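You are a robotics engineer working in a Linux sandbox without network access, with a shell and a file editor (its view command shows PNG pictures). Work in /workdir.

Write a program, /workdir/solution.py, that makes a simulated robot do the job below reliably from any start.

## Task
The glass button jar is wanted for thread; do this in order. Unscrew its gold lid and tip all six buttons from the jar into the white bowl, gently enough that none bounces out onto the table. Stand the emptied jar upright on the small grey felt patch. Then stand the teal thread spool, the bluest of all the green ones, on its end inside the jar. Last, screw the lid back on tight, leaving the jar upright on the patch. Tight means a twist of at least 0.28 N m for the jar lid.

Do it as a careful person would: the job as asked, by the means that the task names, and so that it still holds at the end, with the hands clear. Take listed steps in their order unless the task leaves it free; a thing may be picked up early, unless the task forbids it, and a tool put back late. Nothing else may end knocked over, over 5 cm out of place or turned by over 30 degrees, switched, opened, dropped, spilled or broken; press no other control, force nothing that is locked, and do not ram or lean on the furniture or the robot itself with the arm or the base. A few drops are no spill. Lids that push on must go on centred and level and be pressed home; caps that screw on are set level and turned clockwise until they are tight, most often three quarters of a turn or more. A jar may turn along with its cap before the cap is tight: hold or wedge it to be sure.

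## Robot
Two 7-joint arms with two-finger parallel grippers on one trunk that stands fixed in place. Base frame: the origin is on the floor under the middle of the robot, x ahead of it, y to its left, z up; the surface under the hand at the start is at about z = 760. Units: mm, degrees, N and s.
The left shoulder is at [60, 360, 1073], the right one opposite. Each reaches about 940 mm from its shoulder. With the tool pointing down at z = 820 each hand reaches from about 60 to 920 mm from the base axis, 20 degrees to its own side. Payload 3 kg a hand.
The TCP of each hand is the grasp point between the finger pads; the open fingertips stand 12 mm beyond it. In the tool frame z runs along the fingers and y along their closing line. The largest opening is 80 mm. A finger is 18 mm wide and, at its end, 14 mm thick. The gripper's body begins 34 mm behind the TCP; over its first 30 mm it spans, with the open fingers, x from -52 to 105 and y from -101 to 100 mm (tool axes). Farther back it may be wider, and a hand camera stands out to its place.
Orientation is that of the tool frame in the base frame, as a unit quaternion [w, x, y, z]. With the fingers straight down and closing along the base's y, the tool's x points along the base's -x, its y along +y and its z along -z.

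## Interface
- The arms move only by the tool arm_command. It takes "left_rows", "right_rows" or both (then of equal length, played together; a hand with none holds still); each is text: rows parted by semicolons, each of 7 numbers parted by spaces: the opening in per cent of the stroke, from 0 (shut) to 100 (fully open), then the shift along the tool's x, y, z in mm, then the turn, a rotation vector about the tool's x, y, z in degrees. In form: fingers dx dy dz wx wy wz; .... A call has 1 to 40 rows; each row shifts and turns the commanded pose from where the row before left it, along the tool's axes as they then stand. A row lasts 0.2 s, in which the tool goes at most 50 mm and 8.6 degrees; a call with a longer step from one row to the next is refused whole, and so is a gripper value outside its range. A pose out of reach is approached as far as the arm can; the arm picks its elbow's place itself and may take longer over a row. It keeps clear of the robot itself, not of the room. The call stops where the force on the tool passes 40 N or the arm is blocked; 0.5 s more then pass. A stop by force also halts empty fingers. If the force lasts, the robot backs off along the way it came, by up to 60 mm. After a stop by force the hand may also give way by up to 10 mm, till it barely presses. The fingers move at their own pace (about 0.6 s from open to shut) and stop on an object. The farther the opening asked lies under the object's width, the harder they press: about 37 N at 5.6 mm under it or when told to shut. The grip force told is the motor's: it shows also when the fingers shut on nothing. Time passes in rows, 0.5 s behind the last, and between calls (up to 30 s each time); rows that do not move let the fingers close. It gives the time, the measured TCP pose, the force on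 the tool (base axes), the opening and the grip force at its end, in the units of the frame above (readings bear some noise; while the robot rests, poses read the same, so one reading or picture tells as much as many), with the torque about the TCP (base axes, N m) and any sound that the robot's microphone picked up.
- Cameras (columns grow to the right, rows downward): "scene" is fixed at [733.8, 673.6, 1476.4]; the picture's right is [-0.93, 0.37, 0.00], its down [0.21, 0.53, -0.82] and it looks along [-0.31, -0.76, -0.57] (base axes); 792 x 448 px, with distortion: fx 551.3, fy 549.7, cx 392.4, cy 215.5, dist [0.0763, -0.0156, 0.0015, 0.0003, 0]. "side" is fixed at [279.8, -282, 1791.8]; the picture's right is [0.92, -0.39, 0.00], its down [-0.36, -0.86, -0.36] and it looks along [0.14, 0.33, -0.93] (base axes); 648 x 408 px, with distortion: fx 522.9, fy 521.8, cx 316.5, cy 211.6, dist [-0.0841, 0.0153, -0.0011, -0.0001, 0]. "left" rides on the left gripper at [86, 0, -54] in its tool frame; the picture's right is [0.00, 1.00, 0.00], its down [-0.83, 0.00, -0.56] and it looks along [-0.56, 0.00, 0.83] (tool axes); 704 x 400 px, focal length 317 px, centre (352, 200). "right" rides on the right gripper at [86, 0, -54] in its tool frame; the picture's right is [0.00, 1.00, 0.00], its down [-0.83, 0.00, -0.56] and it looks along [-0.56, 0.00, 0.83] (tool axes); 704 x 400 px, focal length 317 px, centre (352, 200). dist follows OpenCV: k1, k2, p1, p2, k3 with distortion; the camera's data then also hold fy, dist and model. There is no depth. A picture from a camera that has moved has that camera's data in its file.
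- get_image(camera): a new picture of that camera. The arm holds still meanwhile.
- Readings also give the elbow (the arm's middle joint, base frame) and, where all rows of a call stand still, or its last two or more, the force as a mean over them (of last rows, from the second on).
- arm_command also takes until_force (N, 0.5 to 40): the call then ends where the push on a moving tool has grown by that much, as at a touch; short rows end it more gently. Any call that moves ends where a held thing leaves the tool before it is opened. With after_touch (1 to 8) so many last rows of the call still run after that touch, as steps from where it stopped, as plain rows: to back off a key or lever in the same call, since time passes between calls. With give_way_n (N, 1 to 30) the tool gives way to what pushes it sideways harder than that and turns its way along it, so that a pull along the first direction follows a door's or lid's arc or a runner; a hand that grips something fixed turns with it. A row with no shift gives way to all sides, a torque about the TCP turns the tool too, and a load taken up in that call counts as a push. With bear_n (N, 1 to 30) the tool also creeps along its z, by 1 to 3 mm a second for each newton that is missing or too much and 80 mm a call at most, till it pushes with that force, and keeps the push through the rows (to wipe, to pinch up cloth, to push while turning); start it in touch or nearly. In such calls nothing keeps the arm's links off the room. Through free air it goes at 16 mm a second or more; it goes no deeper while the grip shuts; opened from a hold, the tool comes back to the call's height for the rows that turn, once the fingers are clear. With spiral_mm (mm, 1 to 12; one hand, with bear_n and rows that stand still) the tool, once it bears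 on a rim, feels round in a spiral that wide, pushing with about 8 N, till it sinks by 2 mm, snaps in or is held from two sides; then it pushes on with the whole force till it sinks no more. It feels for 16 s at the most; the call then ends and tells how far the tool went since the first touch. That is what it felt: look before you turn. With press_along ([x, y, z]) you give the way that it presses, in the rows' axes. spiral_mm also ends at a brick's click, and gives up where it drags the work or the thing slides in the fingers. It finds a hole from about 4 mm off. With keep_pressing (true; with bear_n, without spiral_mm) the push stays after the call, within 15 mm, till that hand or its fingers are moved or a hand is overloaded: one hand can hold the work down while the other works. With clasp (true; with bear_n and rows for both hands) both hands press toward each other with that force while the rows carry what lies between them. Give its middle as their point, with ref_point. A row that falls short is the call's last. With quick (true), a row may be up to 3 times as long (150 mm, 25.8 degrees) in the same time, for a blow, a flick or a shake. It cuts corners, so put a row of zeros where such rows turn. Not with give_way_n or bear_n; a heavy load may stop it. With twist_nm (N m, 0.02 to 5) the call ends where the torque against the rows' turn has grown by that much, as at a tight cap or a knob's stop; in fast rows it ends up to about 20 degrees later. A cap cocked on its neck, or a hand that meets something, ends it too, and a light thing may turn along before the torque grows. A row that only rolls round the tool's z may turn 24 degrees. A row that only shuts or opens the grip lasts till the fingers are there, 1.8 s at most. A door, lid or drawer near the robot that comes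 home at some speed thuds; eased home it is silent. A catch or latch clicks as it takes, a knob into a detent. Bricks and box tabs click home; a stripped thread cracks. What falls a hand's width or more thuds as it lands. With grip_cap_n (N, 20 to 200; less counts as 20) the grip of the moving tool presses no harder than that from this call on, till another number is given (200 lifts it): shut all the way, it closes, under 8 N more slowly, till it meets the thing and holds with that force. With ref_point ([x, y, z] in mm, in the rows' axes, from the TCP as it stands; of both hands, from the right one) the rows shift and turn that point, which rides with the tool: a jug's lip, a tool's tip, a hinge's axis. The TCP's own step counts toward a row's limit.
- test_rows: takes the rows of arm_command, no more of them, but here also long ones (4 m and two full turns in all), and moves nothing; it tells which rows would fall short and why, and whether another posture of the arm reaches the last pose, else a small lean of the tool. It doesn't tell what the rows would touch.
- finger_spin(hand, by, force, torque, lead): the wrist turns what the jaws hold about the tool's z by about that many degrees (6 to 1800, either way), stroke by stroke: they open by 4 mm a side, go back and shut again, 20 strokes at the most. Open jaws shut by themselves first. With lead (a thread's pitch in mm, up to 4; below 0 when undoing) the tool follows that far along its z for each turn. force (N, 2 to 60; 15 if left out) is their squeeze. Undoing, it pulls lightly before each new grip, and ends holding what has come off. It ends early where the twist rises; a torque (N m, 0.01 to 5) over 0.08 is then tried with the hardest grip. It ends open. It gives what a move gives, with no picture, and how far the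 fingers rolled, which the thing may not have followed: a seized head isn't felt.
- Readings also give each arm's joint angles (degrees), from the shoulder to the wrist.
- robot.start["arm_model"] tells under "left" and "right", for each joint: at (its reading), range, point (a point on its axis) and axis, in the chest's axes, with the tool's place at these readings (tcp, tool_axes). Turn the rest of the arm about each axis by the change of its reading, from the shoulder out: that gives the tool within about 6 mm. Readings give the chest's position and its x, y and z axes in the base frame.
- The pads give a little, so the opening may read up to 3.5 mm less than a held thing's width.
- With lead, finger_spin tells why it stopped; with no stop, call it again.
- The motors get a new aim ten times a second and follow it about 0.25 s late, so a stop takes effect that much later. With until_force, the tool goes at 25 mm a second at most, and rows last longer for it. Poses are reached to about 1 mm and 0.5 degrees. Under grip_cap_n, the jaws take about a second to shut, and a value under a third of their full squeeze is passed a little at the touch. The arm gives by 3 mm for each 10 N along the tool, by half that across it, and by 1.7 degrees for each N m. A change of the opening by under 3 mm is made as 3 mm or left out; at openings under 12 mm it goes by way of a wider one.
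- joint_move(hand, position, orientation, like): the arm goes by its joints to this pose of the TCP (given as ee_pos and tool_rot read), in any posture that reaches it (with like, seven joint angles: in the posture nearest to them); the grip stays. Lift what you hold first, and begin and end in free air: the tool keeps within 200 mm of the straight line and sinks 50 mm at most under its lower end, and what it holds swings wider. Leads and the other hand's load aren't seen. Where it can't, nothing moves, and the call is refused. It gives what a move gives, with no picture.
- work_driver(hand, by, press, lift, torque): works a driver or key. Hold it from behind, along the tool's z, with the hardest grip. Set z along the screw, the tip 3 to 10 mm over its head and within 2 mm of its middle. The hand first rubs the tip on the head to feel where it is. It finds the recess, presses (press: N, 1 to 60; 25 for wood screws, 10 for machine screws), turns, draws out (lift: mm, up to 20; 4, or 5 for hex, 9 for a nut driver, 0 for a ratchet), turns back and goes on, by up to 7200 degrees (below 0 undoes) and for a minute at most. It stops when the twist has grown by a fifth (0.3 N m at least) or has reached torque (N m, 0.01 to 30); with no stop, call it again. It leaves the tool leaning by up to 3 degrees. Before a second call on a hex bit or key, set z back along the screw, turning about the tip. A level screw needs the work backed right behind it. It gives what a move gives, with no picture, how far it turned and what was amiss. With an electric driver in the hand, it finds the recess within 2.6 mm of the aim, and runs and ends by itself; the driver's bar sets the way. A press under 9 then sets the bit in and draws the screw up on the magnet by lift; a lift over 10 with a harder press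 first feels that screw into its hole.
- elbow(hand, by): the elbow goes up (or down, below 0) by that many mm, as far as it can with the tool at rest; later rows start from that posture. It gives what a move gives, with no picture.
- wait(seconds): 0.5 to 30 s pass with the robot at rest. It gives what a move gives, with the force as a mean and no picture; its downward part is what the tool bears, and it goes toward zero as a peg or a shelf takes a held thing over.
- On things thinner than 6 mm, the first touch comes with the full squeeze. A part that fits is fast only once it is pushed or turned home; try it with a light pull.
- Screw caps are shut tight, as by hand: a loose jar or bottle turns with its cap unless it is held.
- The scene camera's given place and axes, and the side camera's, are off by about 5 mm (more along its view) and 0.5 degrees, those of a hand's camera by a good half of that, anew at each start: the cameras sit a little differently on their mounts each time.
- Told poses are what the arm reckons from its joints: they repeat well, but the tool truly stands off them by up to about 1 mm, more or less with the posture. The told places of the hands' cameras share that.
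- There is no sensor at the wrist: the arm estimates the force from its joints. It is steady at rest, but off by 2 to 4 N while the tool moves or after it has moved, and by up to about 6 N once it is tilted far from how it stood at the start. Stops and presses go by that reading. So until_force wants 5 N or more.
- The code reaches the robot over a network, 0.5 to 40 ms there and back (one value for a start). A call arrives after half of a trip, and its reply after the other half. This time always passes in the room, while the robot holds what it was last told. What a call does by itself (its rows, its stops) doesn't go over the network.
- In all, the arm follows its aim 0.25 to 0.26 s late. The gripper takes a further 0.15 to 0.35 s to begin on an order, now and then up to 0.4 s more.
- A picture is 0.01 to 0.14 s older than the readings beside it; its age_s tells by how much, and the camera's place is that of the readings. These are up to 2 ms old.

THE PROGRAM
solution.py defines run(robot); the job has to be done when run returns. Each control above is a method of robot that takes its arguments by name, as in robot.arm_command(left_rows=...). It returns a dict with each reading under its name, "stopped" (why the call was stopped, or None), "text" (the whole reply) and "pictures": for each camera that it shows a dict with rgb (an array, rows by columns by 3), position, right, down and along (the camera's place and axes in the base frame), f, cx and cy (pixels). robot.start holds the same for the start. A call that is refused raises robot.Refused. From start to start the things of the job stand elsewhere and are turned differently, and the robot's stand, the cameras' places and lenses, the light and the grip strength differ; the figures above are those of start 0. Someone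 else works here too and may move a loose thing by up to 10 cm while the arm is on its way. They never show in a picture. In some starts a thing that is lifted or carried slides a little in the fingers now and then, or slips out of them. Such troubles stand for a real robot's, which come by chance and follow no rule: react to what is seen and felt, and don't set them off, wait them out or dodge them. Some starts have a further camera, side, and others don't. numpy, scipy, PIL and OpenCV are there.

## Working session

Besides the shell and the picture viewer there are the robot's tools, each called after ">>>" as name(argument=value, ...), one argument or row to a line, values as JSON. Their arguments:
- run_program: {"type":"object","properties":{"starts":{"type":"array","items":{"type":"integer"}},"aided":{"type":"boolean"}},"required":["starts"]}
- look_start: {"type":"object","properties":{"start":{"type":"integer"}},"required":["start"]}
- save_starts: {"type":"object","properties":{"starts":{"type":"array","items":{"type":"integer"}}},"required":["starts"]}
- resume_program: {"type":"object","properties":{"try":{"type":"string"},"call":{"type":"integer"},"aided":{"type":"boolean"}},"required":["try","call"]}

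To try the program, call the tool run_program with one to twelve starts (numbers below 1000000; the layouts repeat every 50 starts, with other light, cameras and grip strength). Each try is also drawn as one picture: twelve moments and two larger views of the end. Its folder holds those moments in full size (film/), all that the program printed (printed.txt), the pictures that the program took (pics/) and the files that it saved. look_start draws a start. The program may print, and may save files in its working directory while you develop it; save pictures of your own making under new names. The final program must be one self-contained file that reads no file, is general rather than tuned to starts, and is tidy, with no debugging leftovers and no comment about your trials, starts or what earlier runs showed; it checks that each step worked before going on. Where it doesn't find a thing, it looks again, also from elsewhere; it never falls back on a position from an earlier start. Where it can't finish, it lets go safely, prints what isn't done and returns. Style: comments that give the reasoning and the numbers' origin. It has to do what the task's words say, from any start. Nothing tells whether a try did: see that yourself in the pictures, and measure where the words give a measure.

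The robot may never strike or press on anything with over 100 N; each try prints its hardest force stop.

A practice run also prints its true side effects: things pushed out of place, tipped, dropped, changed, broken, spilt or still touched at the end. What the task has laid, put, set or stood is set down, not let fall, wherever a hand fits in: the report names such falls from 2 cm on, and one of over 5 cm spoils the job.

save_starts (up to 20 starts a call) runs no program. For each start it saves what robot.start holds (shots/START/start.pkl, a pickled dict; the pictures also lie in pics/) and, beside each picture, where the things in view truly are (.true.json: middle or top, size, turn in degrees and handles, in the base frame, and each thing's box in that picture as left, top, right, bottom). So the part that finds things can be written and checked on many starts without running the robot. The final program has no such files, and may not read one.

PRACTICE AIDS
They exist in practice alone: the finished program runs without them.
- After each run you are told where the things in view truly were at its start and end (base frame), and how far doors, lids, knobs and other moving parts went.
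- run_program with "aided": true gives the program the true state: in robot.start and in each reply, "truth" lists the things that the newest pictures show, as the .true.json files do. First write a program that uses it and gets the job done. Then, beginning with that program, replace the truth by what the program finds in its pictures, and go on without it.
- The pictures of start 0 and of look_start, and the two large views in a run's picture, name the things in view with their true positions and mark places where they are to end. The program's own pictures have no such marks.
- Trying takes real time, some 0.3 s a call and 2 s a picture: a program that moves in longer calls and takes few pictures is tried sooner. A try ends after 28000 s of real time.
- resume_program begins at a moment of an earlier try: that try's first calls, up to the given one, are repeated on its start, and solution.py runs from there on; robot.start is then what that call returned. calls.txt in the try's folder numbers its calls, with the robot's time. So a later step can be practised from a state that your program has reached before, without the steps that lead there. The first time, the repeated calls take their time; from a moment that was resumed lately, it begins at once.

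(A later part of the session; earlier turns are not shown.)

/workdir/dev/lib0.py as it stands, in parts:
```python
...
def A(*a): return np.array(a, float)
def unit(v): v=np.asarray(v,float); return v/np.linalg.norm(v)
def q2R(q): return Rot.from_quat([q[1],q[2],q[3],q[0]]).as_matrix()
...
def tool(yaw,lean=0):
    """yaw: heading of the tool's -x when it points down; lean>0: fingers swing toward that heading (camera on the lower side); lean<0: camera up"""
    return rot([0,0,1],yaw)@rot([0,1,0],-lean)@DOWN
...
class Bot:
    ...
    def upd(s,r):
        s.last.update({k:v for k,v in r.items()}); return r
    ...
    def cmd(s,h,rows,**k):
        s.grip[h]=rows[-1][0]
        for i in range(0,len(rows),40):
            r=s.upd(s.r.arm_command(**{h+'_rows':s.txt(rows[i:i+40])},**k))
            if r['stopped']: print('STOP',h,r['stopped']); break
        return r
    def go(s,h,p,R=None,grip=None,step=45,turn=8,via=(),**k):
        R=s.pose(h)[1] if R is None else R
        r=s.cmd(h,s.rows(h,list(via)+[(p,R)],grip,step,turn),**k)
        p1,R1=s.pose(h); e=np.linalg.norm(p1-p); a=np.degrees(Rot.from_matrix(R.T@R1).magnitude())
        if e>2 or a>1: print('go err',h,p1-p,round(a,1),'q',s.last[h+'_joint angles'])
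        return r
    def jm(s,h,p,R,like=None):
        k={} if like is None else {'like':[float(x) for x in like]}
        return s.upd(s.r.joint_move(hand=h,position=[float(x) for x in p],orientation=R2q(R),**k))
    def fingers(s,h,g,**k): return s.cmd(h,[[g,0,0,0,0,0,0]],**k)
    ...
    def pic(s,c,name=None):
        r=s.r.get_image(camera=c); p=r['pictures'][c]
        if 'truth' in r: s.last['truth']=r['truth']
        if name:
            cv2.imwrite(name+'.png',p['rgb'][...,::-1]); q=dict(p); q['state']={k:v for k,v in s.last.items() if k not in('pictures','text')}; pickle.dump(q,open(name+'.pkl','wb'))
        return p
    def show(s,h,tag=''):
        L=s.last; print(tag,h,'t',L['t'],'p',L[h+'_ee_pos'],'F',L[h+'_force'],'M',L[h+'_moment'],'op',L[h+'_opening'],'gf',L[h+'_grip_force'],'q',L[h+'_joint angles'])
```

View /tmp/a.png

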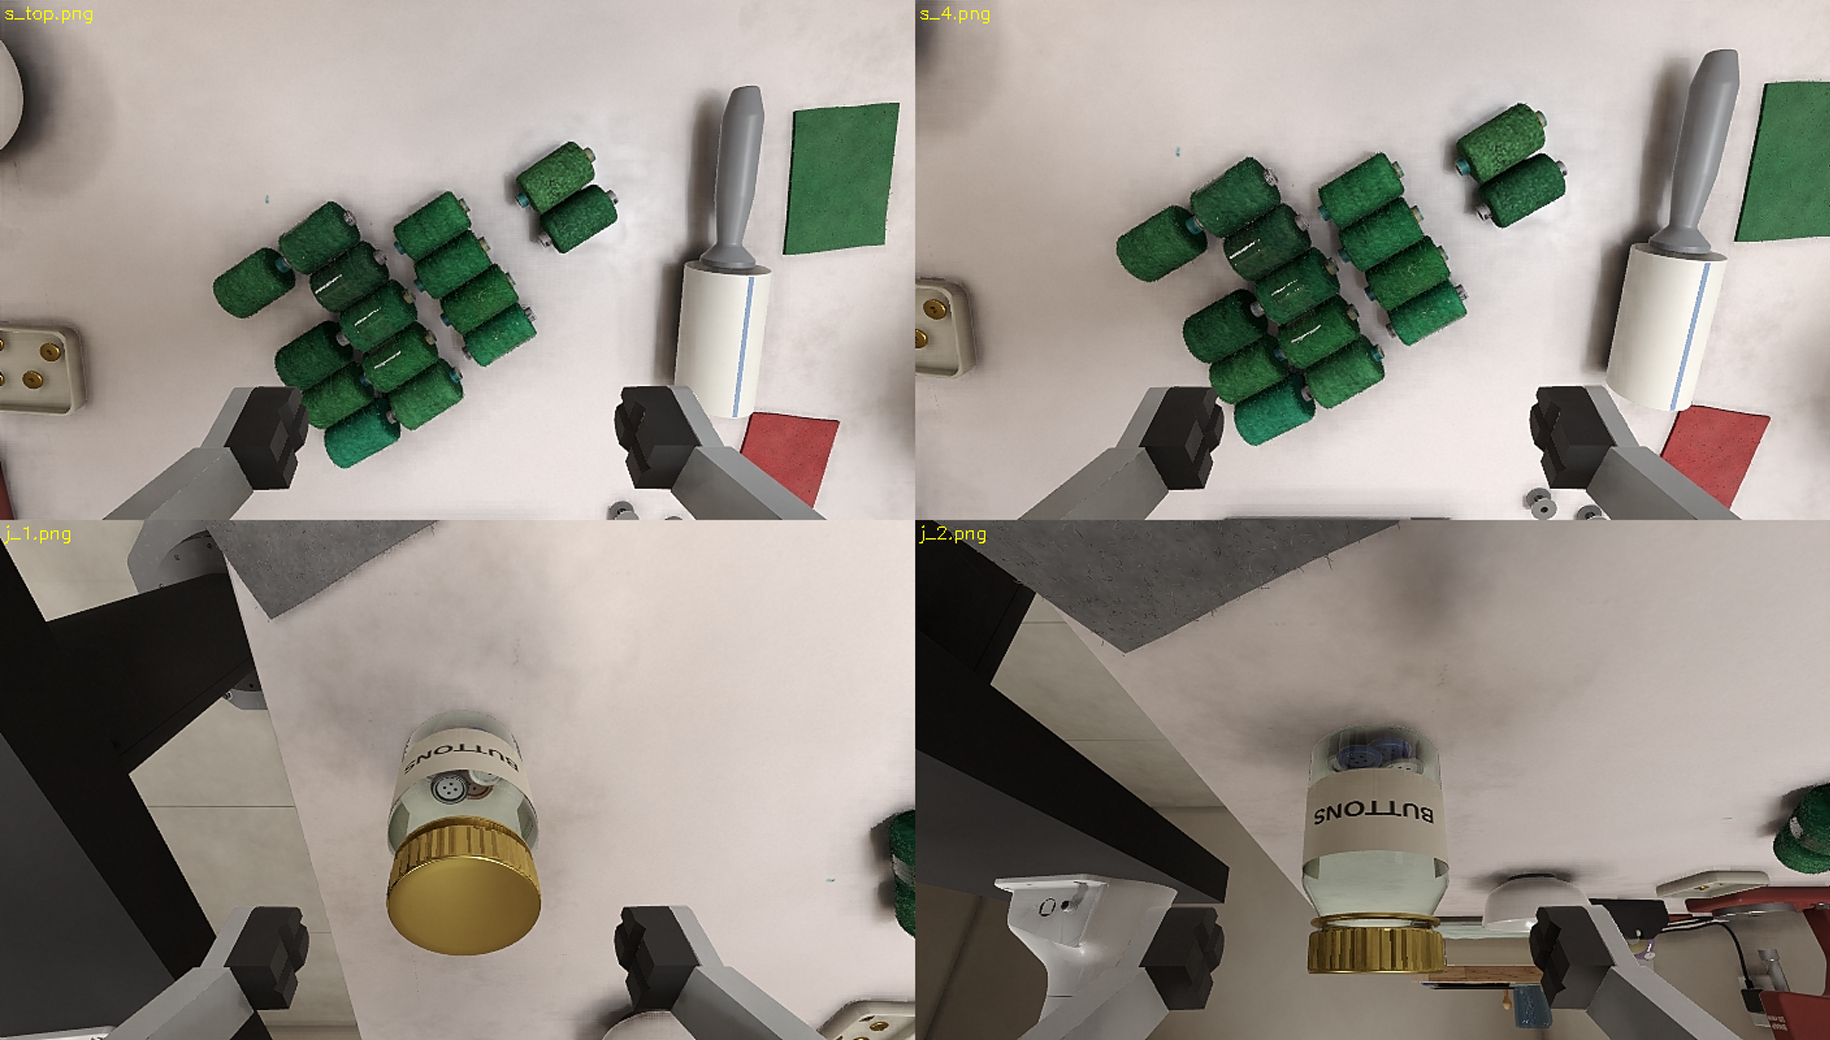

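View /tmp/b.png

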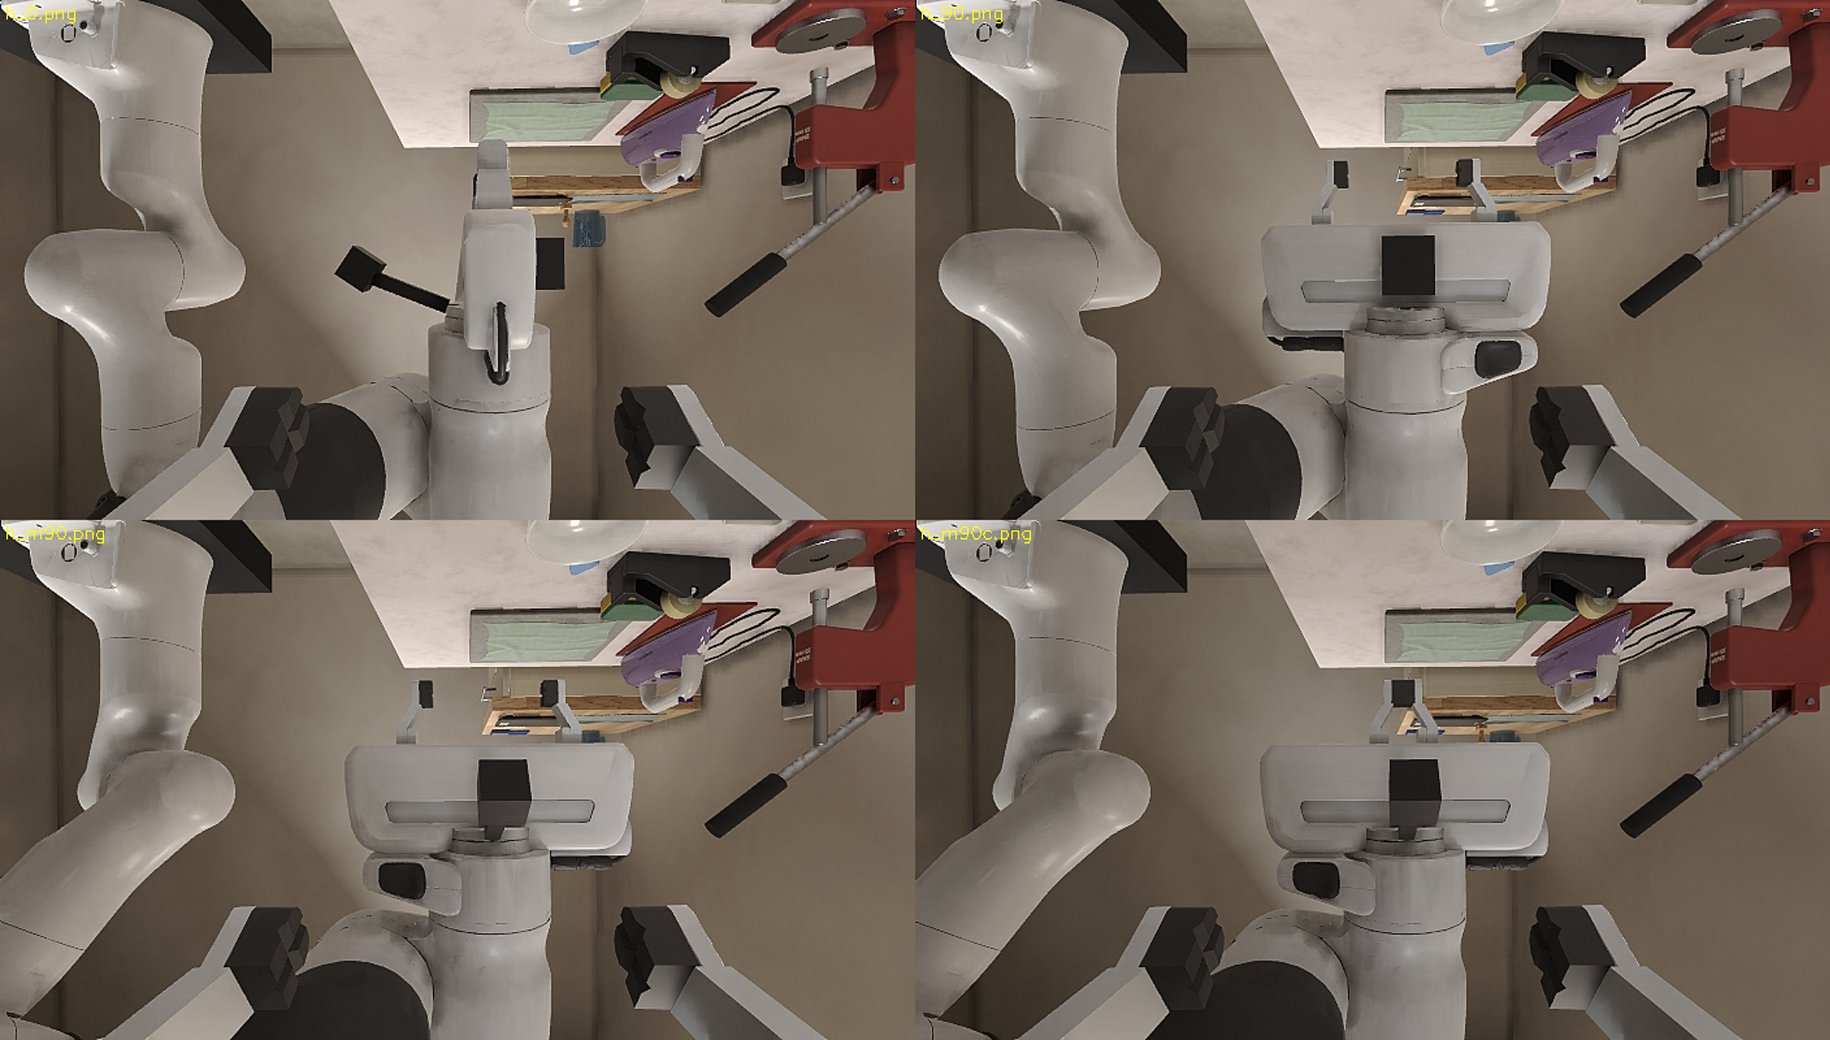

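```bash
cd /workdir; cat > dev/vis0.py <<'E'
import numpy as np, cv2, pickle
from lib0 import *
def proj(c,P):
    d=np.asarray(P,float)-c['position']; x=d@c['right']; y=d@c['down']; z=d@c['along']
    x=x/z;y=y/z
    if 'dist' in c:
        k1,k2,p1,p2,k3=c['dist']; r=x*x+y*y; g=1+k1*r+k2*r*r+k3*r**3
        x,y=x*g+2*p1*x*y+p2*(r+2*x*x), y*g+p1*(r+2*y*y)+2*p2*x*y
    return np.stack([c['cx']+c['f']*x,c['cy']+c.get('fy',c['f'])*y],-1)
def ortho(c,o,ex,ey,xr,yr,s):
    """rectified view of the plane o+x*ex+y*ey; s px/mm; y grows downward"""
    xs=np.arange(xr[0],xr[1],1/s); ys=np.arange(yr[0],yr[1],1/s)
    X,Y=np.meshgrid(xs,ys); uv=proj(c,np.asarray(o,float)+X[...,None]*np.asarray(ex,float)+Y[...,None]*np.asarray(ey,float)).astype(np.float32)
    return cv2.remap(c['rgb'][...,::-1].copy(),uv[...,0]-0.5,uv[...,1]-0.5,cv2.INTER_CUBIC)
def grid(im,xr,yr,s,d=10,lab=20):
    o=im.copy()
    for x in range(int(np.ceil(xr[0]/d))*d,xr[1],d):
        u=int((x-xr[0])*s); cv2.line(o,(u,0),(u,im.shape[0]),(0,255,255) if x else (0,0,255),1)
    for y in range(int(np.ceil(yr[0]/d))*d,yr[1],d):
        v=int((y-yr[0])*s); cv2.line(o,(0,v),(im.shape[1],v),(0,255,255) if y else (0,0,255),1)
    o=cv2.addWeighted(o,.3,im,.7,0)
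    for x in range(int(np.ceil(xr[0]/lab))*lab,xr[1],lab): cv2.putText(o,str(x),(int((x-xr[0])*s)+1,10),0,0.36,(0,255,0),1)
    for y in range(int(np.ceil(yr[0]/lab))*lab,yr[1],lab): cv2.putText(o,str(y),(1,int((y-yr[0])*s)-1),0,0.36,(0,255,0),1)
    return o
def load(f): return pickle.load(open(f,'rb'))
E
cd dev; python3 - <<'E'
from vis0 import *
d='../runs/003_start0/'
ims=[]
c=load(d+'h_0.pkl'); p=np.array(c['state']['right_ee_pos']); R=q2R(c['state']['right_tool_rot'])
xr=(-70,120);yr=(-170,20);s=3.5
ims.append(grid(ortho(c,p,R[:,0],R[:,2],xr,yr,s),xr,yr,s))
c=load(d+'h_90.pkl'); p=np.array(c['state']['right_ee_pos']); R=q2R(c['state']['right_tool_rot'])
xr=(-120,120)
ims.append(grid(ortho(c,p,R[:,1],R[:,2],xr,yr,s),xr,yr,s))
a=np.hstack(ims); ims=[]
xr=(-60,60);yr=(-45,20);s=6.27
ims.append(grid(ortho(c,p,R[:,1],R[:,2],xr,yr,s),xr,yr,s,5,10))
c=load(d+'h_m90c.pkl'); p=np.array(c['state']['right_ee_pos']); R=q2R(c['state']['right_tool_rot'])
ims.append(grid(ortho(c,p,R[:,1],R[:,2],xr,yr,s),xr,yr,s,5,10))
b=np.hstack(ims); w=min(a.shape[1],b.shape[1])
cv2.imwrite('/tmp/a.png',np.vstack([a[:,:w],b[:,:w]]))
E
```

```text
(no output)
```

View /tmp/a.png

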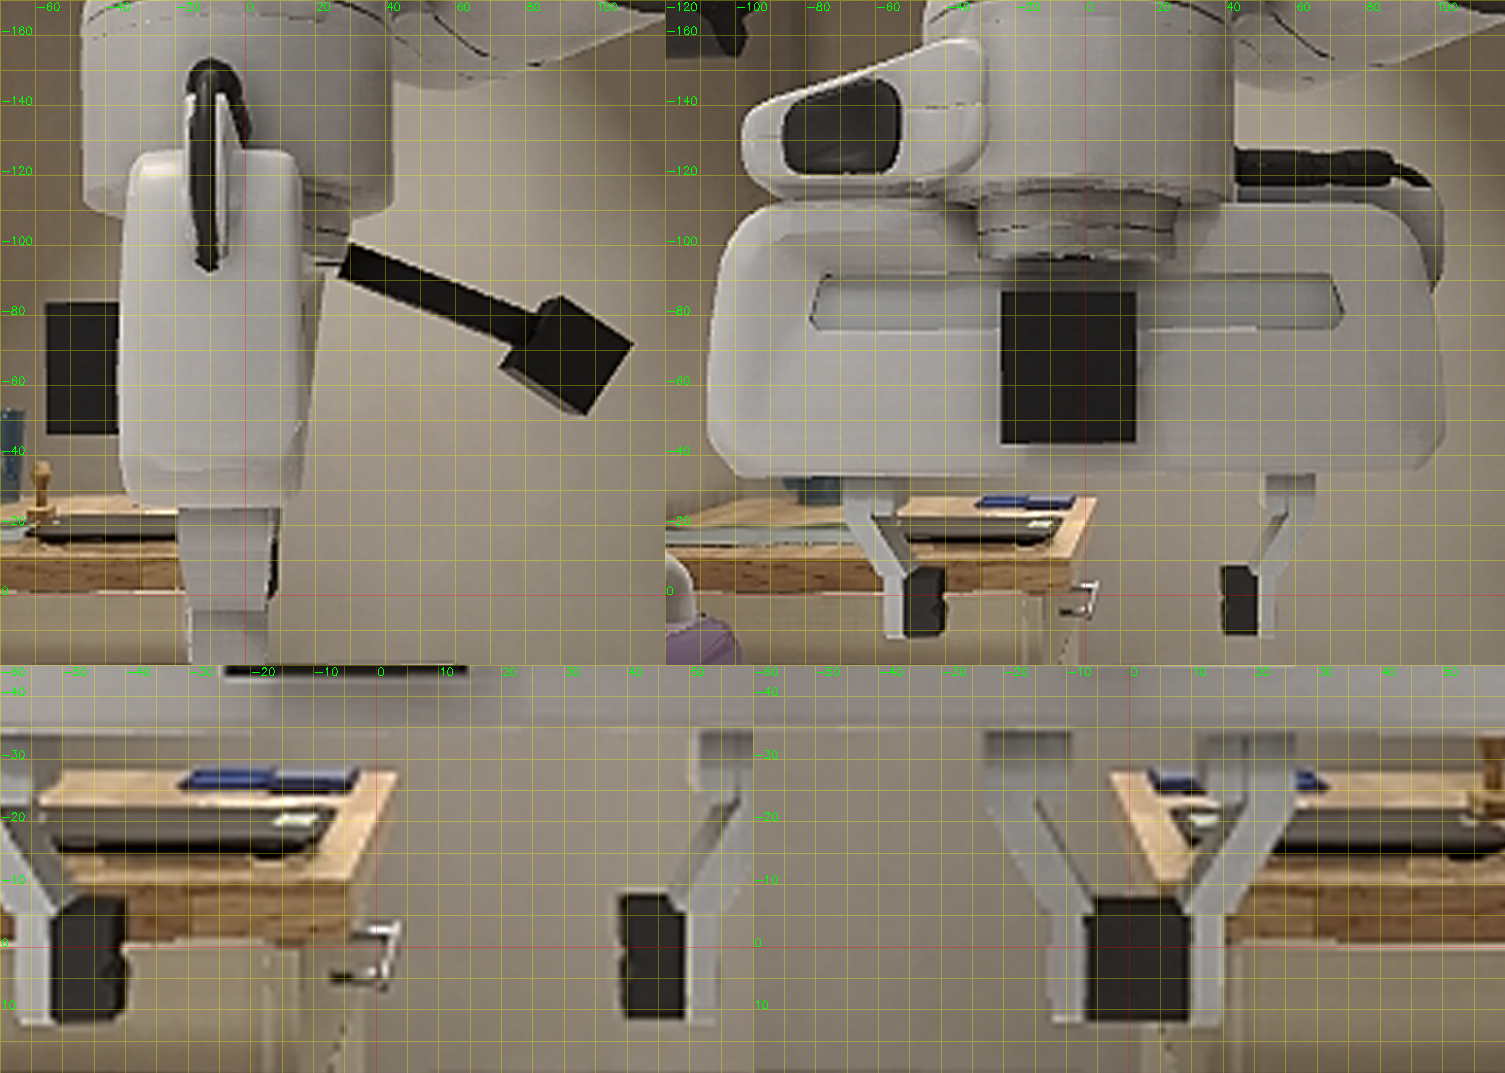

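```bash
cd /workdir/dev; cat > kin0.py <<'E'
import numpy as np
from scipy.spatial.transform import Rotation as Rot
def skew(a): return np.array([[0,-a[2],a[1]],[a[2],0,-a[0]],[-a[1],a[0],0]])
class Arm:
    def __init__(s,start,hand):
        m=start['arm_model'][hand]; C=np.array(start['chest axes'],float).T; o=np.array(start['chest position'],float)
        s.at=np.radians(m['at']); s.lo,s.hi=np.radians(m['range']).T
        s.pt=np.array(m['point'])@C.T+o; s.ax=np.array(m['axis'])@C.T; s.ax/=np.linalg.norm(s.ax,axis=1)[:,None]
        s.tcp=C@m['tcp']+o; s.R0=Rot.from_matrix(C@np.array(m['tool_axes']).T).as_matrix()
        s.K=[skew(a) for a in s.ax]; s.K2=[k@k for k in s.K]
    def frames(s,q):
        R=np.eye(3); t=np.zeros(3); out=[]
        for i in range(7):
            a=q[i]-s.at[i]; Ri=np.eye(3)+np.sin(a)*s.K[i]+(1-np.cos(a))*s.K2[i]
            t=t+R@(s.pt[i]-Ri@s.pt[i]); R=R@Ri; out.append((R,t))
        return out
    def fk(s,q):
        F=s.frames(q); R,t=F[-1]; p=R@s.tcp+t
        ax=np.array([F[i][0]@s.ax[i] for i in range(7)]); pt=np.array([F[i][0]@s.pt[i]+F[i][1] for i in range(7)])
        return p,R@s.R0,ax,pt
    def ik(s,p,R,q0,it=60,margin=np.radians(6)):
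        q=np.array(q0,float)
        for k in range(it):
            p1,R1,ax,pt=s.fk(q)
            e=np.r_[(p-p1)/300,Rot.from_matrix(R@R1.T).as_rotvec()]
            n=np.linalg.norm(e)
            if n<1e-3: return q
            J=np.vstack([np.cross(ax,p1-pt).T/300,ax.T])
            if n>.5: e*=.5/n
            q=np.clip(q+J.T@np.linalg.solve(J@J.T+2e-3*np.eye(6),e),s.lo+margin,s.hi-margin)
        return None
E
python3 - <<'E'
from vis0 import *
from kin0 import *
st=load('../shots/0/start.pkl')
for h in('left','right'):
    a=Arm(st,h); p,R,ax,pt=a.fk(np.zeros(7)); print(h,p,'\n',R,'\n',np.hstack([ax,pt]))
c=load('../runs/003_start0/h_m90.pkl')
for h in('left','right'):
    a=Arm(st,h); print(a.fk(np.radians(c['state'][h+'_joint angles']))[0],c['state'][h+'_ee_pos'])
c=load('../runs/003_start0/j_2.pkl'); print(c['position'])
v=unit(np.r_[(A(430,71,0)-c['position'])[:2],0]); ex=np.cross([0,0,1],v)
xr=(-50,50);yr=(-110,10);s=6
im1=grid(ortho(c,A(430,71,760),ex,[0,0,-1],xr,yr,s),xr,yr,s,5,10)
c=load('../runs/003_start0/s_4.pkl')
e1=A(np.cos(np.radians(31)),np.sin(np.radians(31)),0); e2=A(-e1[1],e1[0],0)
xr=(-60,120);yr=(-90,30)
im2=grid(ortho(c,A(858,39,778),e2,e1,xr,yr,s),xr,yr,s,5,10)
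cv2.imwrite('/tmp/a.png',np.hstack([im1,im2]))
E
```

```text
left [ -27.88  360.09 1979.97] 
 [[ 1.  0.  0.]
 [-0.  1.  0.]
 [-0. -0.  1.]] 
 [[   0.      0.     -1.     60.17  359.99 1073.  ]
 [   0.      1.     -0.     60.17  359.99 1073.  ]
 [  -0.      0.     -1.     60.17  359.99 1389.  ]
 [   0.      1.     -0.    142.68  359.95 1388.98]
 [  -0.     -0.     -1.     60.16  360.03 1772.92]
 [   0.      1.     -0.     60.16  360.03 1772.92]
 [  -0.     -0.     -1.    -27.91  360.04 1879.97]]
right [ -28.05 -360.06 1980.06] 
 [[ 1.  0.  0.]
 [-0.  1. -0.]
 [-0.  0.  1.]] 
 [[   0.      0.      1.     60.03 -360.01 1073.  ]
 [   0.      1.      0.     60.03 -360.01 1073.  ]
 [   0.      0.      1.     60.09 -360.04 1389.03]
 [   0.      1.      0.    142.53 -360.06 1388.98]
 [   0.     -0.      1.     59.97 -360.08 1772.97]
 [   0.      1.      0.     59.97 -360.08 1772.97]
 [   0.     -0.      1.    -28.05 -360.03 1880.06]]
[ 480.94  106.65 1101.42] [480.2, 106.5, 1101.5]
[ 500.12 -100.63  999.61] [500.3, -100.2, 1000.1]
[430.3 253.1 864.5]
```

View /tmp/a.png

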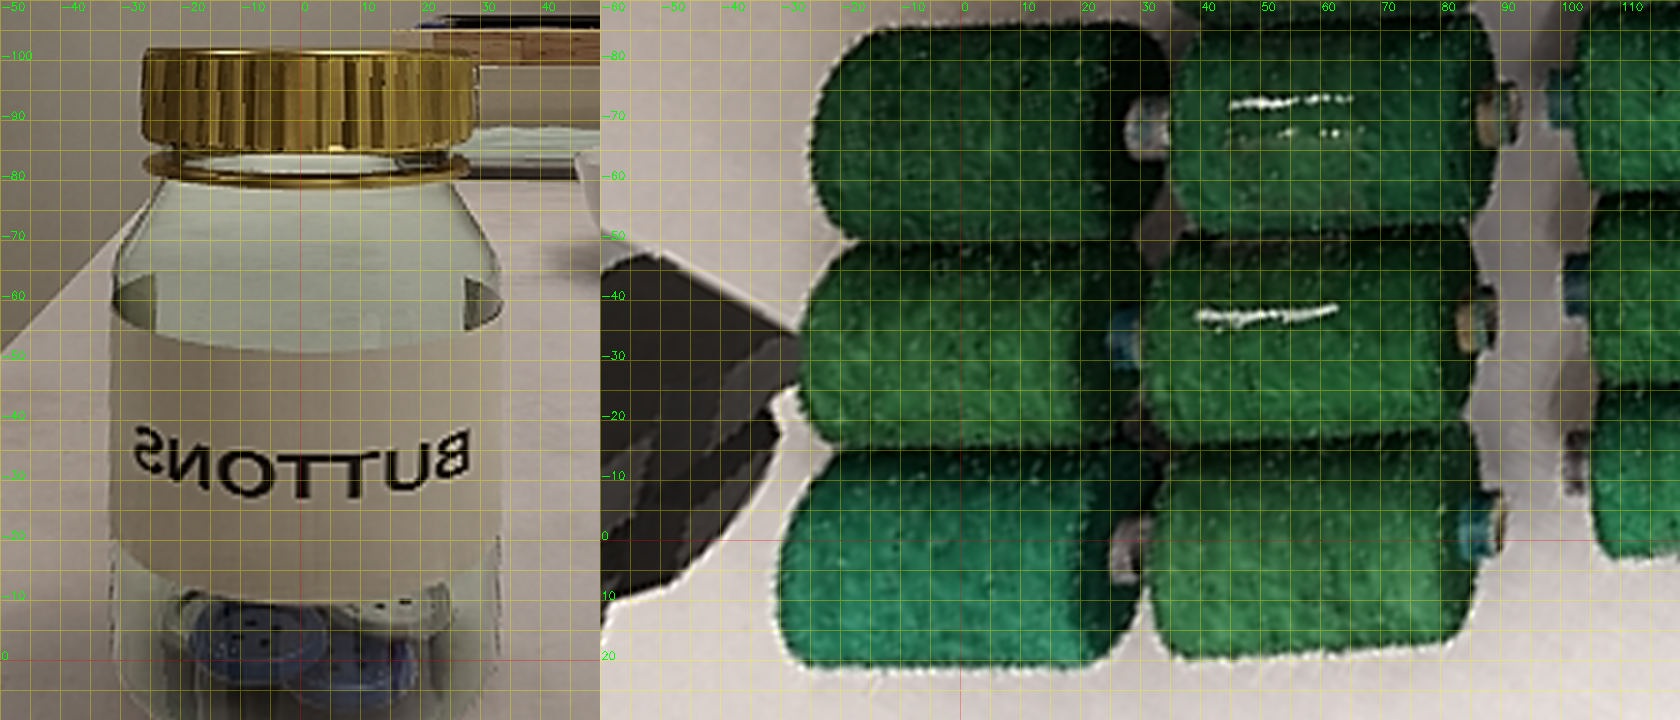

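```bash
cd /workdir; cat >> dev/lib0.py <<'E'
def tr(b,*names,cam=None):
    if cam: b.pic(cam)
    out=[t for t in b.last.get('truth',[]) if t['name'] in names] if isinstance(b.last.get('truth'),list) else [t for t in b.last['truth']['things'] if t['name'] in names]
    for t in out: print('    T',t['name'],t['centre'],'yaw',t.get('yaw'),'tilt',t.get('tilt'),t.get('foot_top_z'),{k:v for k,v in t.items() if k not in('name','centre','yaw','tilt','foot_top_z','size','box')})
    return out
def extra(r):
    std=('t:','left_','right_','chest','left joints allow','right joints allow')
    s=' | '.join(l for l in r['text'].split('\n') if not l.startswith(std))
    if s: print('    >>',s)
E
cat > dev/x2.py <<'E'
def run(robot):
    b=Bot(robot); h='left'
    J=A(430,71,0)
    b.go(h,J+A(0,0,950),tool(0)); b.go(h,J+A(0,0,858.5),tool(0),step=20); b.show(h)
    tr(b,'button jar','jar lid',cam=h)
    extra(b.fingers(h,0)); b.show(h,'gripped'); b.upd(robot.wait(seconds=1)); b.show(h,'wait')
    for i in range(3):
        extra(b.cmd(h,[[0,0,0,0,0,0,-2]]*5)); b.show(h,'turn')
    tr(b,'button jar','jar lid',cam=h)
    extra(b.cmd(h,[[0,0,0,0,0,0,0]]*5,bear_n=28,keep_pressing=True)); b.show(h,'bear')
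    for i in range(4):
        extra(b.cmd(h,[[0,0,0,0,0,0,-2]]*5,bear_n=28,keep_pressing=True)); b.show(h,'turn+bear')
        tr(b,'button jar','jar lid',cam=h)
    for i in range(4):
        extra(b.cmd(h,[[0,0,0,0,0,0,2]]*5,bear_n=28,keep_pressing=True)); b.show(h,'back+bear')
    tr(b,'button jar','jar lid',cam=h)
    b.fingers(h,100); b.go(h,J+A(0,0,950))
    # onto the felt
    b.go(h,J+A(0,0,950),tool(0)); b.go(h,J+A(0,0,858.5),step=20); b.fingers(h,0)
    F=A(375,200,0)
    b.go(h,F+A(0,0,875),via=[(J+A(0,0,880),tool(0))],step=20); b.upd(robot.wait(seconds=1)); b.show(h,'carry')
    extra(b.go(h,F+A(0,0,855),step=2,until_force=5)); b.show(h,'down')
    tr(b,'button jar','jar lid','felt patch',cam=h)
    for f in (5,15,28):
        extra(b.cmd(h,[[0,0,0,0,0,0,0]]*5,bear_n=f,keep_pressing=True)); b.show(h,'bear %d'%f)
        for i in range(2):
            extra(b.cmd(h,[[0,0,0,0,0,0,1]]*5,bear_n=f,keep_pressing=True)); b.show(h,'cw+bear')
        tr(b,'button jar','jar lid','felt patch',cam=h)
    b.pic(h,'felt')
    b.fingers(h,100); b.go(h,F+A(0,0,950))
E
cat dev/lib0.py dev/x2.py > solution.py
```

```text
(no output)
```

>>> run_program(
  starts=[0],
  aided=true,
)

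```text
start 0: the program ran to its end; ended at 54 s after 47 calls; force stops 0; side effects: none; picture: runs/004_start0/film.png
truly, at the start (base frame, mm): button jar middle [430.0, 71.0, 809.0], turned -178.0 degrees; damping bowl middle [607.0, -220.0, 786.0], turned -13.0 degrees; button middle [416.0, 70.0, 766.0], turned -178.0 degrees; button middle [437.0, 59.0, 766.0], turned -138.0 degrees; button middle [436.0, 83.0, 766.0], turned -98.0 degrees; button middle [424.0, 59.0, 769.0], turned -58.0 degrees; button middle [444.0, 71.0, 769.0], turned -18.0 degrees; button middle [423.0, 83.0, 769.0], turned 22.0 degrees; felt patch middle [375.0, 200.0, 761.0], turned -65.0 degrees; thread spool middle [858.0, 39.0, 778.0], turned 31.0 degrees; jar lid middle [430.0, 71.0, 854.0], turned -178.0 degrees; snap press lever middle [862.0, -310.0, 1070.0], turned to -0.0 degrees (shut 0.0, open 32.0); moss green thread spool middle [668.0, 178.0, 775.0], turned 34.0 degrees; lint roller middle [719.0, 296.0, 785.0], turned 1.0 degrees; forest green thread spool middle [696.0, 195.0, 775.0], turned 33.0 degrees; tailors chalk middle [652.0, -370.0, 763.0], turned -70.0 degrees
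truly, at the end (base frame, mm): button jar middle [385.0, 201.0, 812.0], turned -177.0 degrees; damping bowl middle [607.0, -220.0, 786.0], turned -13.0 degrees; button middle [372.0, 201.0, 769.0], turned -177.0 degrees; button middle [393.0, 190.0, 769.0], turned -137.0 degrees; button middle [392.0, 214.0, 769.0], turned -97.0 degrees; button middle [379.0, 189.0, 772.0], turned -57.0 degrees; button middle [400.0, 203.0, 772.0], turned -17.0 degrees; felt patch middle [378.0, 203.0, 761.0], turned -66.0 degrees; thread spool middle [858.0, 39.0, 778.0], turned 31.0 degrees; jar lid middle [385.0, 201.0, 857.0], turned -177.0 degrees; snap press lever middle [862.0, -310.0, 1070.0], turned to -0.0 degrees (shut 0.0, open 32.0); moss green thread spool middle [668.0, 178.0, 775.0], turned 34.0 degrees; forest green thread spool middle [696.0, 195.0, 775.0], turned 33.0 degrees; lint roller middle [719.0, 296.0, 785.0], turned 1.0 degrees; forest green thread spool middle [701.0, 94.0, 775.0], turned 33.0 degrees; felt patch middle [671.0, 385.0, 761.0], turned -85.0 degrees
truly, parts that move: snap press lever turns from 0 (shut) to 32 (open) degrees: -0 at the start, -0 to -0 on the way, -0 at the end
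 2.8, 21.4, 25.0]
    T button jar [379.0, 199.0, 812.0] yaw -148.0 tilt 0 [763.0, 861.0] {}
    T felt patch [376.0, 200.0, 761.0] yaw -65.0 tilt 0 [760.0, 763.0] {}
    T jar lid [379.0, 200.0, 857.0] yaw -148.0 tilt 0 [849.0, 865.0] {}
    T felt patch [671.0, 385.0, 761.0] yaw -85.0 tilt 0 [760.0, 763.0] {}
bear 5 left t 39.5 p [375.5, 199.4, 861.3] F [0.9, -2.3, 2.3] M [0.17, 0.21, -0.04] op 53.2 gf 36.9 q [17.1, -6.1, 10.6, 164.6, 2.5, 21.3, 25.3]
cw+bear left t 41.0 p [375.1, 199.9, 861.3] F [-1.0, -2.2, 3.8] M [0.19, 0.01, -0.08] op 53.2 gf 37.0 q [17.5, -6.2, 10.2, 164.7, 2.2, 21.3, 20.8]
cw+bear left t 42.5 p [375.1, 200.2, 861.3] F [1.6, -0.7, 2.2] M [0.3, 0.26, 0.03] op 53.2 gf 37.5 q [17.9, -6.2, 9.7, 164.8, 2.1, 21.2, 15.6]
    T button jar [379.0, 199.0, 812.0] yaw -158.0 tilt 0 [763.0, 861.0] {}
    T felt patch [376.0, 200.0, 761.0] yaw -65.0 tilt 0 [760.0, 763.0] {}
    T jar lid [379.0, 199.0, 857.0] yaw -158.0 tilt 0 [849.0, 864.0] {}
    T felt patch [671.0, 385.0, 761.0] yaw -85.0 tilt 0 [760.0, 763.0] {}
bear 15 left t 44.0 p [375.6, 200.0, 861.2] F [-1.2, -1.1, 13.2] M [0.26, 0.28, -0.02] op 53.2 gf 37.0 q [17.9, -6.1, 9.6, 164.7, 2.2, 21.0, 15.4]
cw+bear left t 45.5 p [376.6, 199.8, 861.3] F [1.5, 1.2, 13.2] M [0.4, -0.01, 0.0] op 53.2 gf 37.3 q [18.2, -5.9, 9.3, 164.5, 1.5, 21.2, 11.6]
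cw+bear left t 47.1 p [376.8, 199.4, 861.2] F [2.7, -2.0, 11.8] M [0.09, 0.11, 0.09] op 53.2 gf 37.0 q [18.7, -5.9, 8.8, 164.6, 1.9, 20.9, 5.6]
    T button jar [380.0, 198.0, 812.0] yaw -167.0 tilt 0 [763.0, 861.0] {}
    T felt patch [376.0, 200.0, 761.0] yaw -65.0 tilt 0 [760.0, 763.0] {}
    T jar lid [380.0, 198.0, 857.0] yaw -168.0 tilt 0 [849.0, 864.0] {}
    T felt patch [671.0, 385.0, 761.0] yaw -85.0 tilt 0 [760.0, 763.0] {}
bear 28 left t 48.6 p [377.3, 198.8, 861.0] F [-0.7, 1.8, 26.0] M [-0.05, 0.22, 0.02] op 53.2 gf 37.4 q [18.7, -5.7, 8.8, 164.5, 2.0, 20.6, 5.4]
cw+bear left t 50.1 p [378.4, 198.8, 861.1] F [0.3, 1.8, 28.4] M [-0.21, 0.26, 0.2] op 53.2 gf 37.6 q [19.0, -5.6, 8.4, 164.5, 2.0, 20.3, 0.9]
cw+bear left t 51.6 p [378.7, 198.8, 861.2] F [3.1, -3.8, 24.1] M [0.19, 0.02, 0.25] op 53.2 gf 36.9 q [19.4, -5.6, 8.0, 164.5, 2.5, 20.3, -4.4]
    T button jar [382.0, 197.0, 812.0] yaw -177.0 tilt 0 [763.0, 861.0] {}
    T felt patch [376.0, 200.0, 761.0] yaw -66.0 tilt 0 [760.0, 763.0] {}
    T jar lid [382.0, 197.0, 857.0] yaw -177.0 tilt 0 [849.0, 864.0] {}
    T felt patch [671.0, 385.0, 761.0] yaw -85.0 tilt 0 [760.0, 763.0] {}
```

```bash
cd /workdir; cat $(ls -d runs/* | tail -1)/printed.txt | sed 's/ q \[.*//'
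```

```text
 left t 3.1 p [430.5, 70.2, 858.6] F [2.5, -1.5, 0.0] M [0.08, 0.21, 0.13] op 79.9 gf 0.0
    T button jar [430.0, 71.0, 809.0] yaw -178.0 tilt 0 [760.0, 858.0] {}
    T jar lid [430.0, 71.0, 854.0] yaw -178.0 tilt 0 [846.0, 861.0] {}
gripped left t 4.7 p [430.5, 70.1, 858.8] F [0.5, -2.6, 0.4] M [0.13, 0.07, 0.17] op 52.9 gf 37.7
wait left t 6.2 p [430.5, 70.1, 858.8] F [0.5, -2.6, 0.6] M [0.14, 0.05, 0.18] op 52.9 gf 36.4
turn left t 7.7 p [430.5, 70.8, 858.8] F [0.3, -1.2, -0.8] M [-0.15, 0.2, -0.02] op 52.9 gf 37.1
turn left t 9.2 p [430.1, 70.5, 858.9] F [1.3, -2.2, 0.9] M [0.12, 0.15, 0.01] op 52.9 gf 36.8
turn left t 10.8 p [430.3, 70.3, 858.7] F [1.2, -2.3, 0.7] M [0.29, 0.1, -0.02] op 52.9 gf 36.5
    T button jar [430.0, 70.0, 809.0] yaw -148.0 tilt 0 [760.0, 858.0] {}
    T jar lid [430.0, 70.0, 854.0] yaw -148.0 tilt 0 [846.0, 862.0] {}
bear left t 12.3 p [431.2, 69.7, 858.5] F [-4.9, 3.9, 29.3] M [0.53, 0.34, -0.12] op 52.9 gf 36.8
turn+bear left t 13.8 p [432.9, 67.5, 858.4] F [-2.3, -2.0, 26.7] M [0.28, 0.24, -0.27] op 52.9 gf 37.2
    T button jar [433.0, 67.0, 809.0] yaw -138.0 tilt 0 [760.0, 858.0] {}
    T jar lid [433.0, 67.0, 854.0] yaw -138.0 tilt 0 [846.0, 861.0] {}
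turn+bear left t 15.4 p [434.1, 68.1, 858.3] F [0.5, -1.2, 29.8] M [0.18, 0.1, -0.22] op 52.7 gf 36.8
    T button jar [434.0, 67.0, 809.0] yaw -128.0 tilt 0 [760.0, 858.0] {}
    T jar lid [434.0, 67.0, 854.0] yaw -128.0 tilt 0 [846.0, 862.0] {}
turn+bear left t 17.0 p [434.0, 68.3, 858.3] F [0.3, -0.3, 27.7] M [0.14, 0.21, -0.21] op 52.7 gf 37.2
    T button jar [434.0, 67.0, 809.0] yaw -119.0 tilt 0 [760.0, 858.0] {}
    T jar lid [434.0, 68.0, 854.0] yaw -119.0 tilt 0 [846.0, 861.0] {}
turn+bear left t 18.5 p [434.1, 68.3, 858.3] F [0.9, -1.6, 27.9] M [0.42, 0.11, -0.28] op 52.7 gf 36.7
    T button jar [434.0, 67.0, 809.0] yaw -109.0 tilt 0 [760.0, 858.0] {}
    T jar lid [434.0, 67.0, 854.0] yaw -108.0 tilt 0 [846.0, 861.0] {}
back+bear left t 20.0 p [433.7, 67.7, 858.3] F [0.5, -1.8, 29.1] M [0.35, 0.37, 0.13] op 52.7 gf 37.1
back+bear left t 21.8 p [433.4, 67.5, 858.4] F [-1.9, -0.6, 31.1] M [0.42, 0.16, 0.1] op 52.7 gf 36.9
back+bear left t 23.3 p [433.3, 67.7, 858.4] F [-2.3, -2.4, 28.4] M [0.4, 0.33, 0.18] op 52.7 gf 36.8
back+bear left t 24.8 p [433.4, 67.7, 858.3] F [-0.9, -0.3, 30.4] M [0.23, 0.16, 0.24] op 52.7 gf 37.5
    T button jar [433.0, 67.0, 809.0] yaw -147.0 tilt 0 [760.0, 858.0] {}
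    T jar lid [433.0, 67.0, 854.0] yaw -147.0 tilt 0 [846.0, 861.0] {}
carry left t 35.7 p [374.3, 199.8, 874.9] F [2.3, -2.8, -2.4] M [0.22, 0.23, -0.11] op 53.2 gf 37.4
STOP left stopped in row 9 (left hand): the force on the tool changed by as much as was asked; the commanded pose now lies on the row's line, as far along as the tool got
go err left [ 0.3 -0.3  6.6] 0.0
    >> stopped in row 9 (left hand): the force on the tool changed by as much as was asked; the commanded pose now lies on the row's line, as far along as the tool got
down left t 37.9 p [375.3, 199.7, 861.6] F [1.1, -2.8, -1.7] M [0.16, 0.14, -0.06] op 53.2 gf 36.9
    T button jar [379.0, 199.0, 812.0] yaw -148.0 tilt 0 [763.0, 861.0] {}
    T felt patch [376.0, 200.0, 761.0] yaw -65.0 tilt 0 [760.0, 763.0] {}
    T jar lid [379.0, 200.0, 857.0] yaw -148.0 tilt 0 [849.0, 865.0] {}
    T felt patch [671.0, 385.0, 761.0] yaw -85.0 tilt 0 [760.0, 763.0] {}
bear 5 left t 39.5 p [375.5, 199.4, 861.3] F [0.9, -2.3, 2.3] M [0.17, 0.21, -0.04] op 53.2 gf 36.9
cw+bear left t 41.0 p [375.1, 199.9, 861.3] F [-1.0, -2.2, 3.8] M [0.19, 0.01, -0.08] op 53.2 gf 37.0
cw+bear left t 42.5 p [375.1, 200.2, 861.3] F [1.6, -0.7, 2.2] M [0.3, 0.26, 0.03] op 53.2 gf 37.5
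    T button jar [379.0, 199.0, 812.0] yaw -158.0 tilt 0 [763.0, 861.0] {}
    T felt patch [376.0, 200.0, 761.0] yaw -65.0 tilt 0 [760.0, 763.0] {}
    T jar lid [379.0, 199.0, 857.0] yaw -158.0 tilt 0 [849.0, 864.0] {}
    T felt patch [671.0, 385.0, 761.0] yaw -85.0 tilt 0 [760.0, 763.0] {}
bear 15 left t 44.0 p [375.6, 200.0, 861.2] F [-1.2, -1.1, 13.2] M [0.26, 0.28, -0.02] op 53.2 gf 37.0
cw+bear left t 45.5 p [376.6, 199.8, 861.3] F [1.5, 1.2, 13.2] M [0.4, -0.01, 0.0] op 53.2 gf 37.3
cw+bear left t 47.1 p [376.8, 199.4, 861.2] F [2.7, -2.0, 11.8] M [0.09, 0.11, 0.09] op 53.2 gf 37.0
    T button jar [380.0, 198.0, 812.0] yaw -167.0 tilt 0 [763.0, 861.0] {}
    T felt patch [376.0, 200.0, 761.0] yaw -65.0 tilt 0 [760.0, 763.0] {}
    T jar lid [380.0, 198.0, 857.0] yaw -168.0 tilt 0 [849.0, 864.0] {}
    T felt patch [671.0, 385.0, 761.0] yaw -85.0 tilt 0 [760.0, 763.0] {}
bear 28 left t 48.6 p [377.3, 198.8, 861.0] F [-0.7, 1.8, 26.0] M [-0.05, 0.22, 0.02] op 53.2 gf 37.4
cw+bear left t 50.1 p [378.4, 198.8, 861.1] F [0.3, 1.8, 28.4] M [-0.21, 0.26, 0.2] op 53.2 gf 37.6
cw+bear left t 51.6 p [378.7, 198.8, 861.2] F [3.1, -3.8, 24.1] M [0.19, 0.02, 0.25] op 53.2 gf 36.9
    T button jar [382.0, 197.0, 812.0] yaw -177.0 tilt 0 [763.0, 861.0] {}
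    T felt patch [376.0, 200.0, 761.0] yaw -66.0 tilt 0 [760.0, 763.0] {}
    T jar lid [382.0, 197.0, 857.0] yaw -177.0 tilt 0 [849.0, 864.0] {}
    T felt patch [671.0, 385.0, 761.0] yaw -85.0 tilt 0 [760.0, 763.0] {}
```

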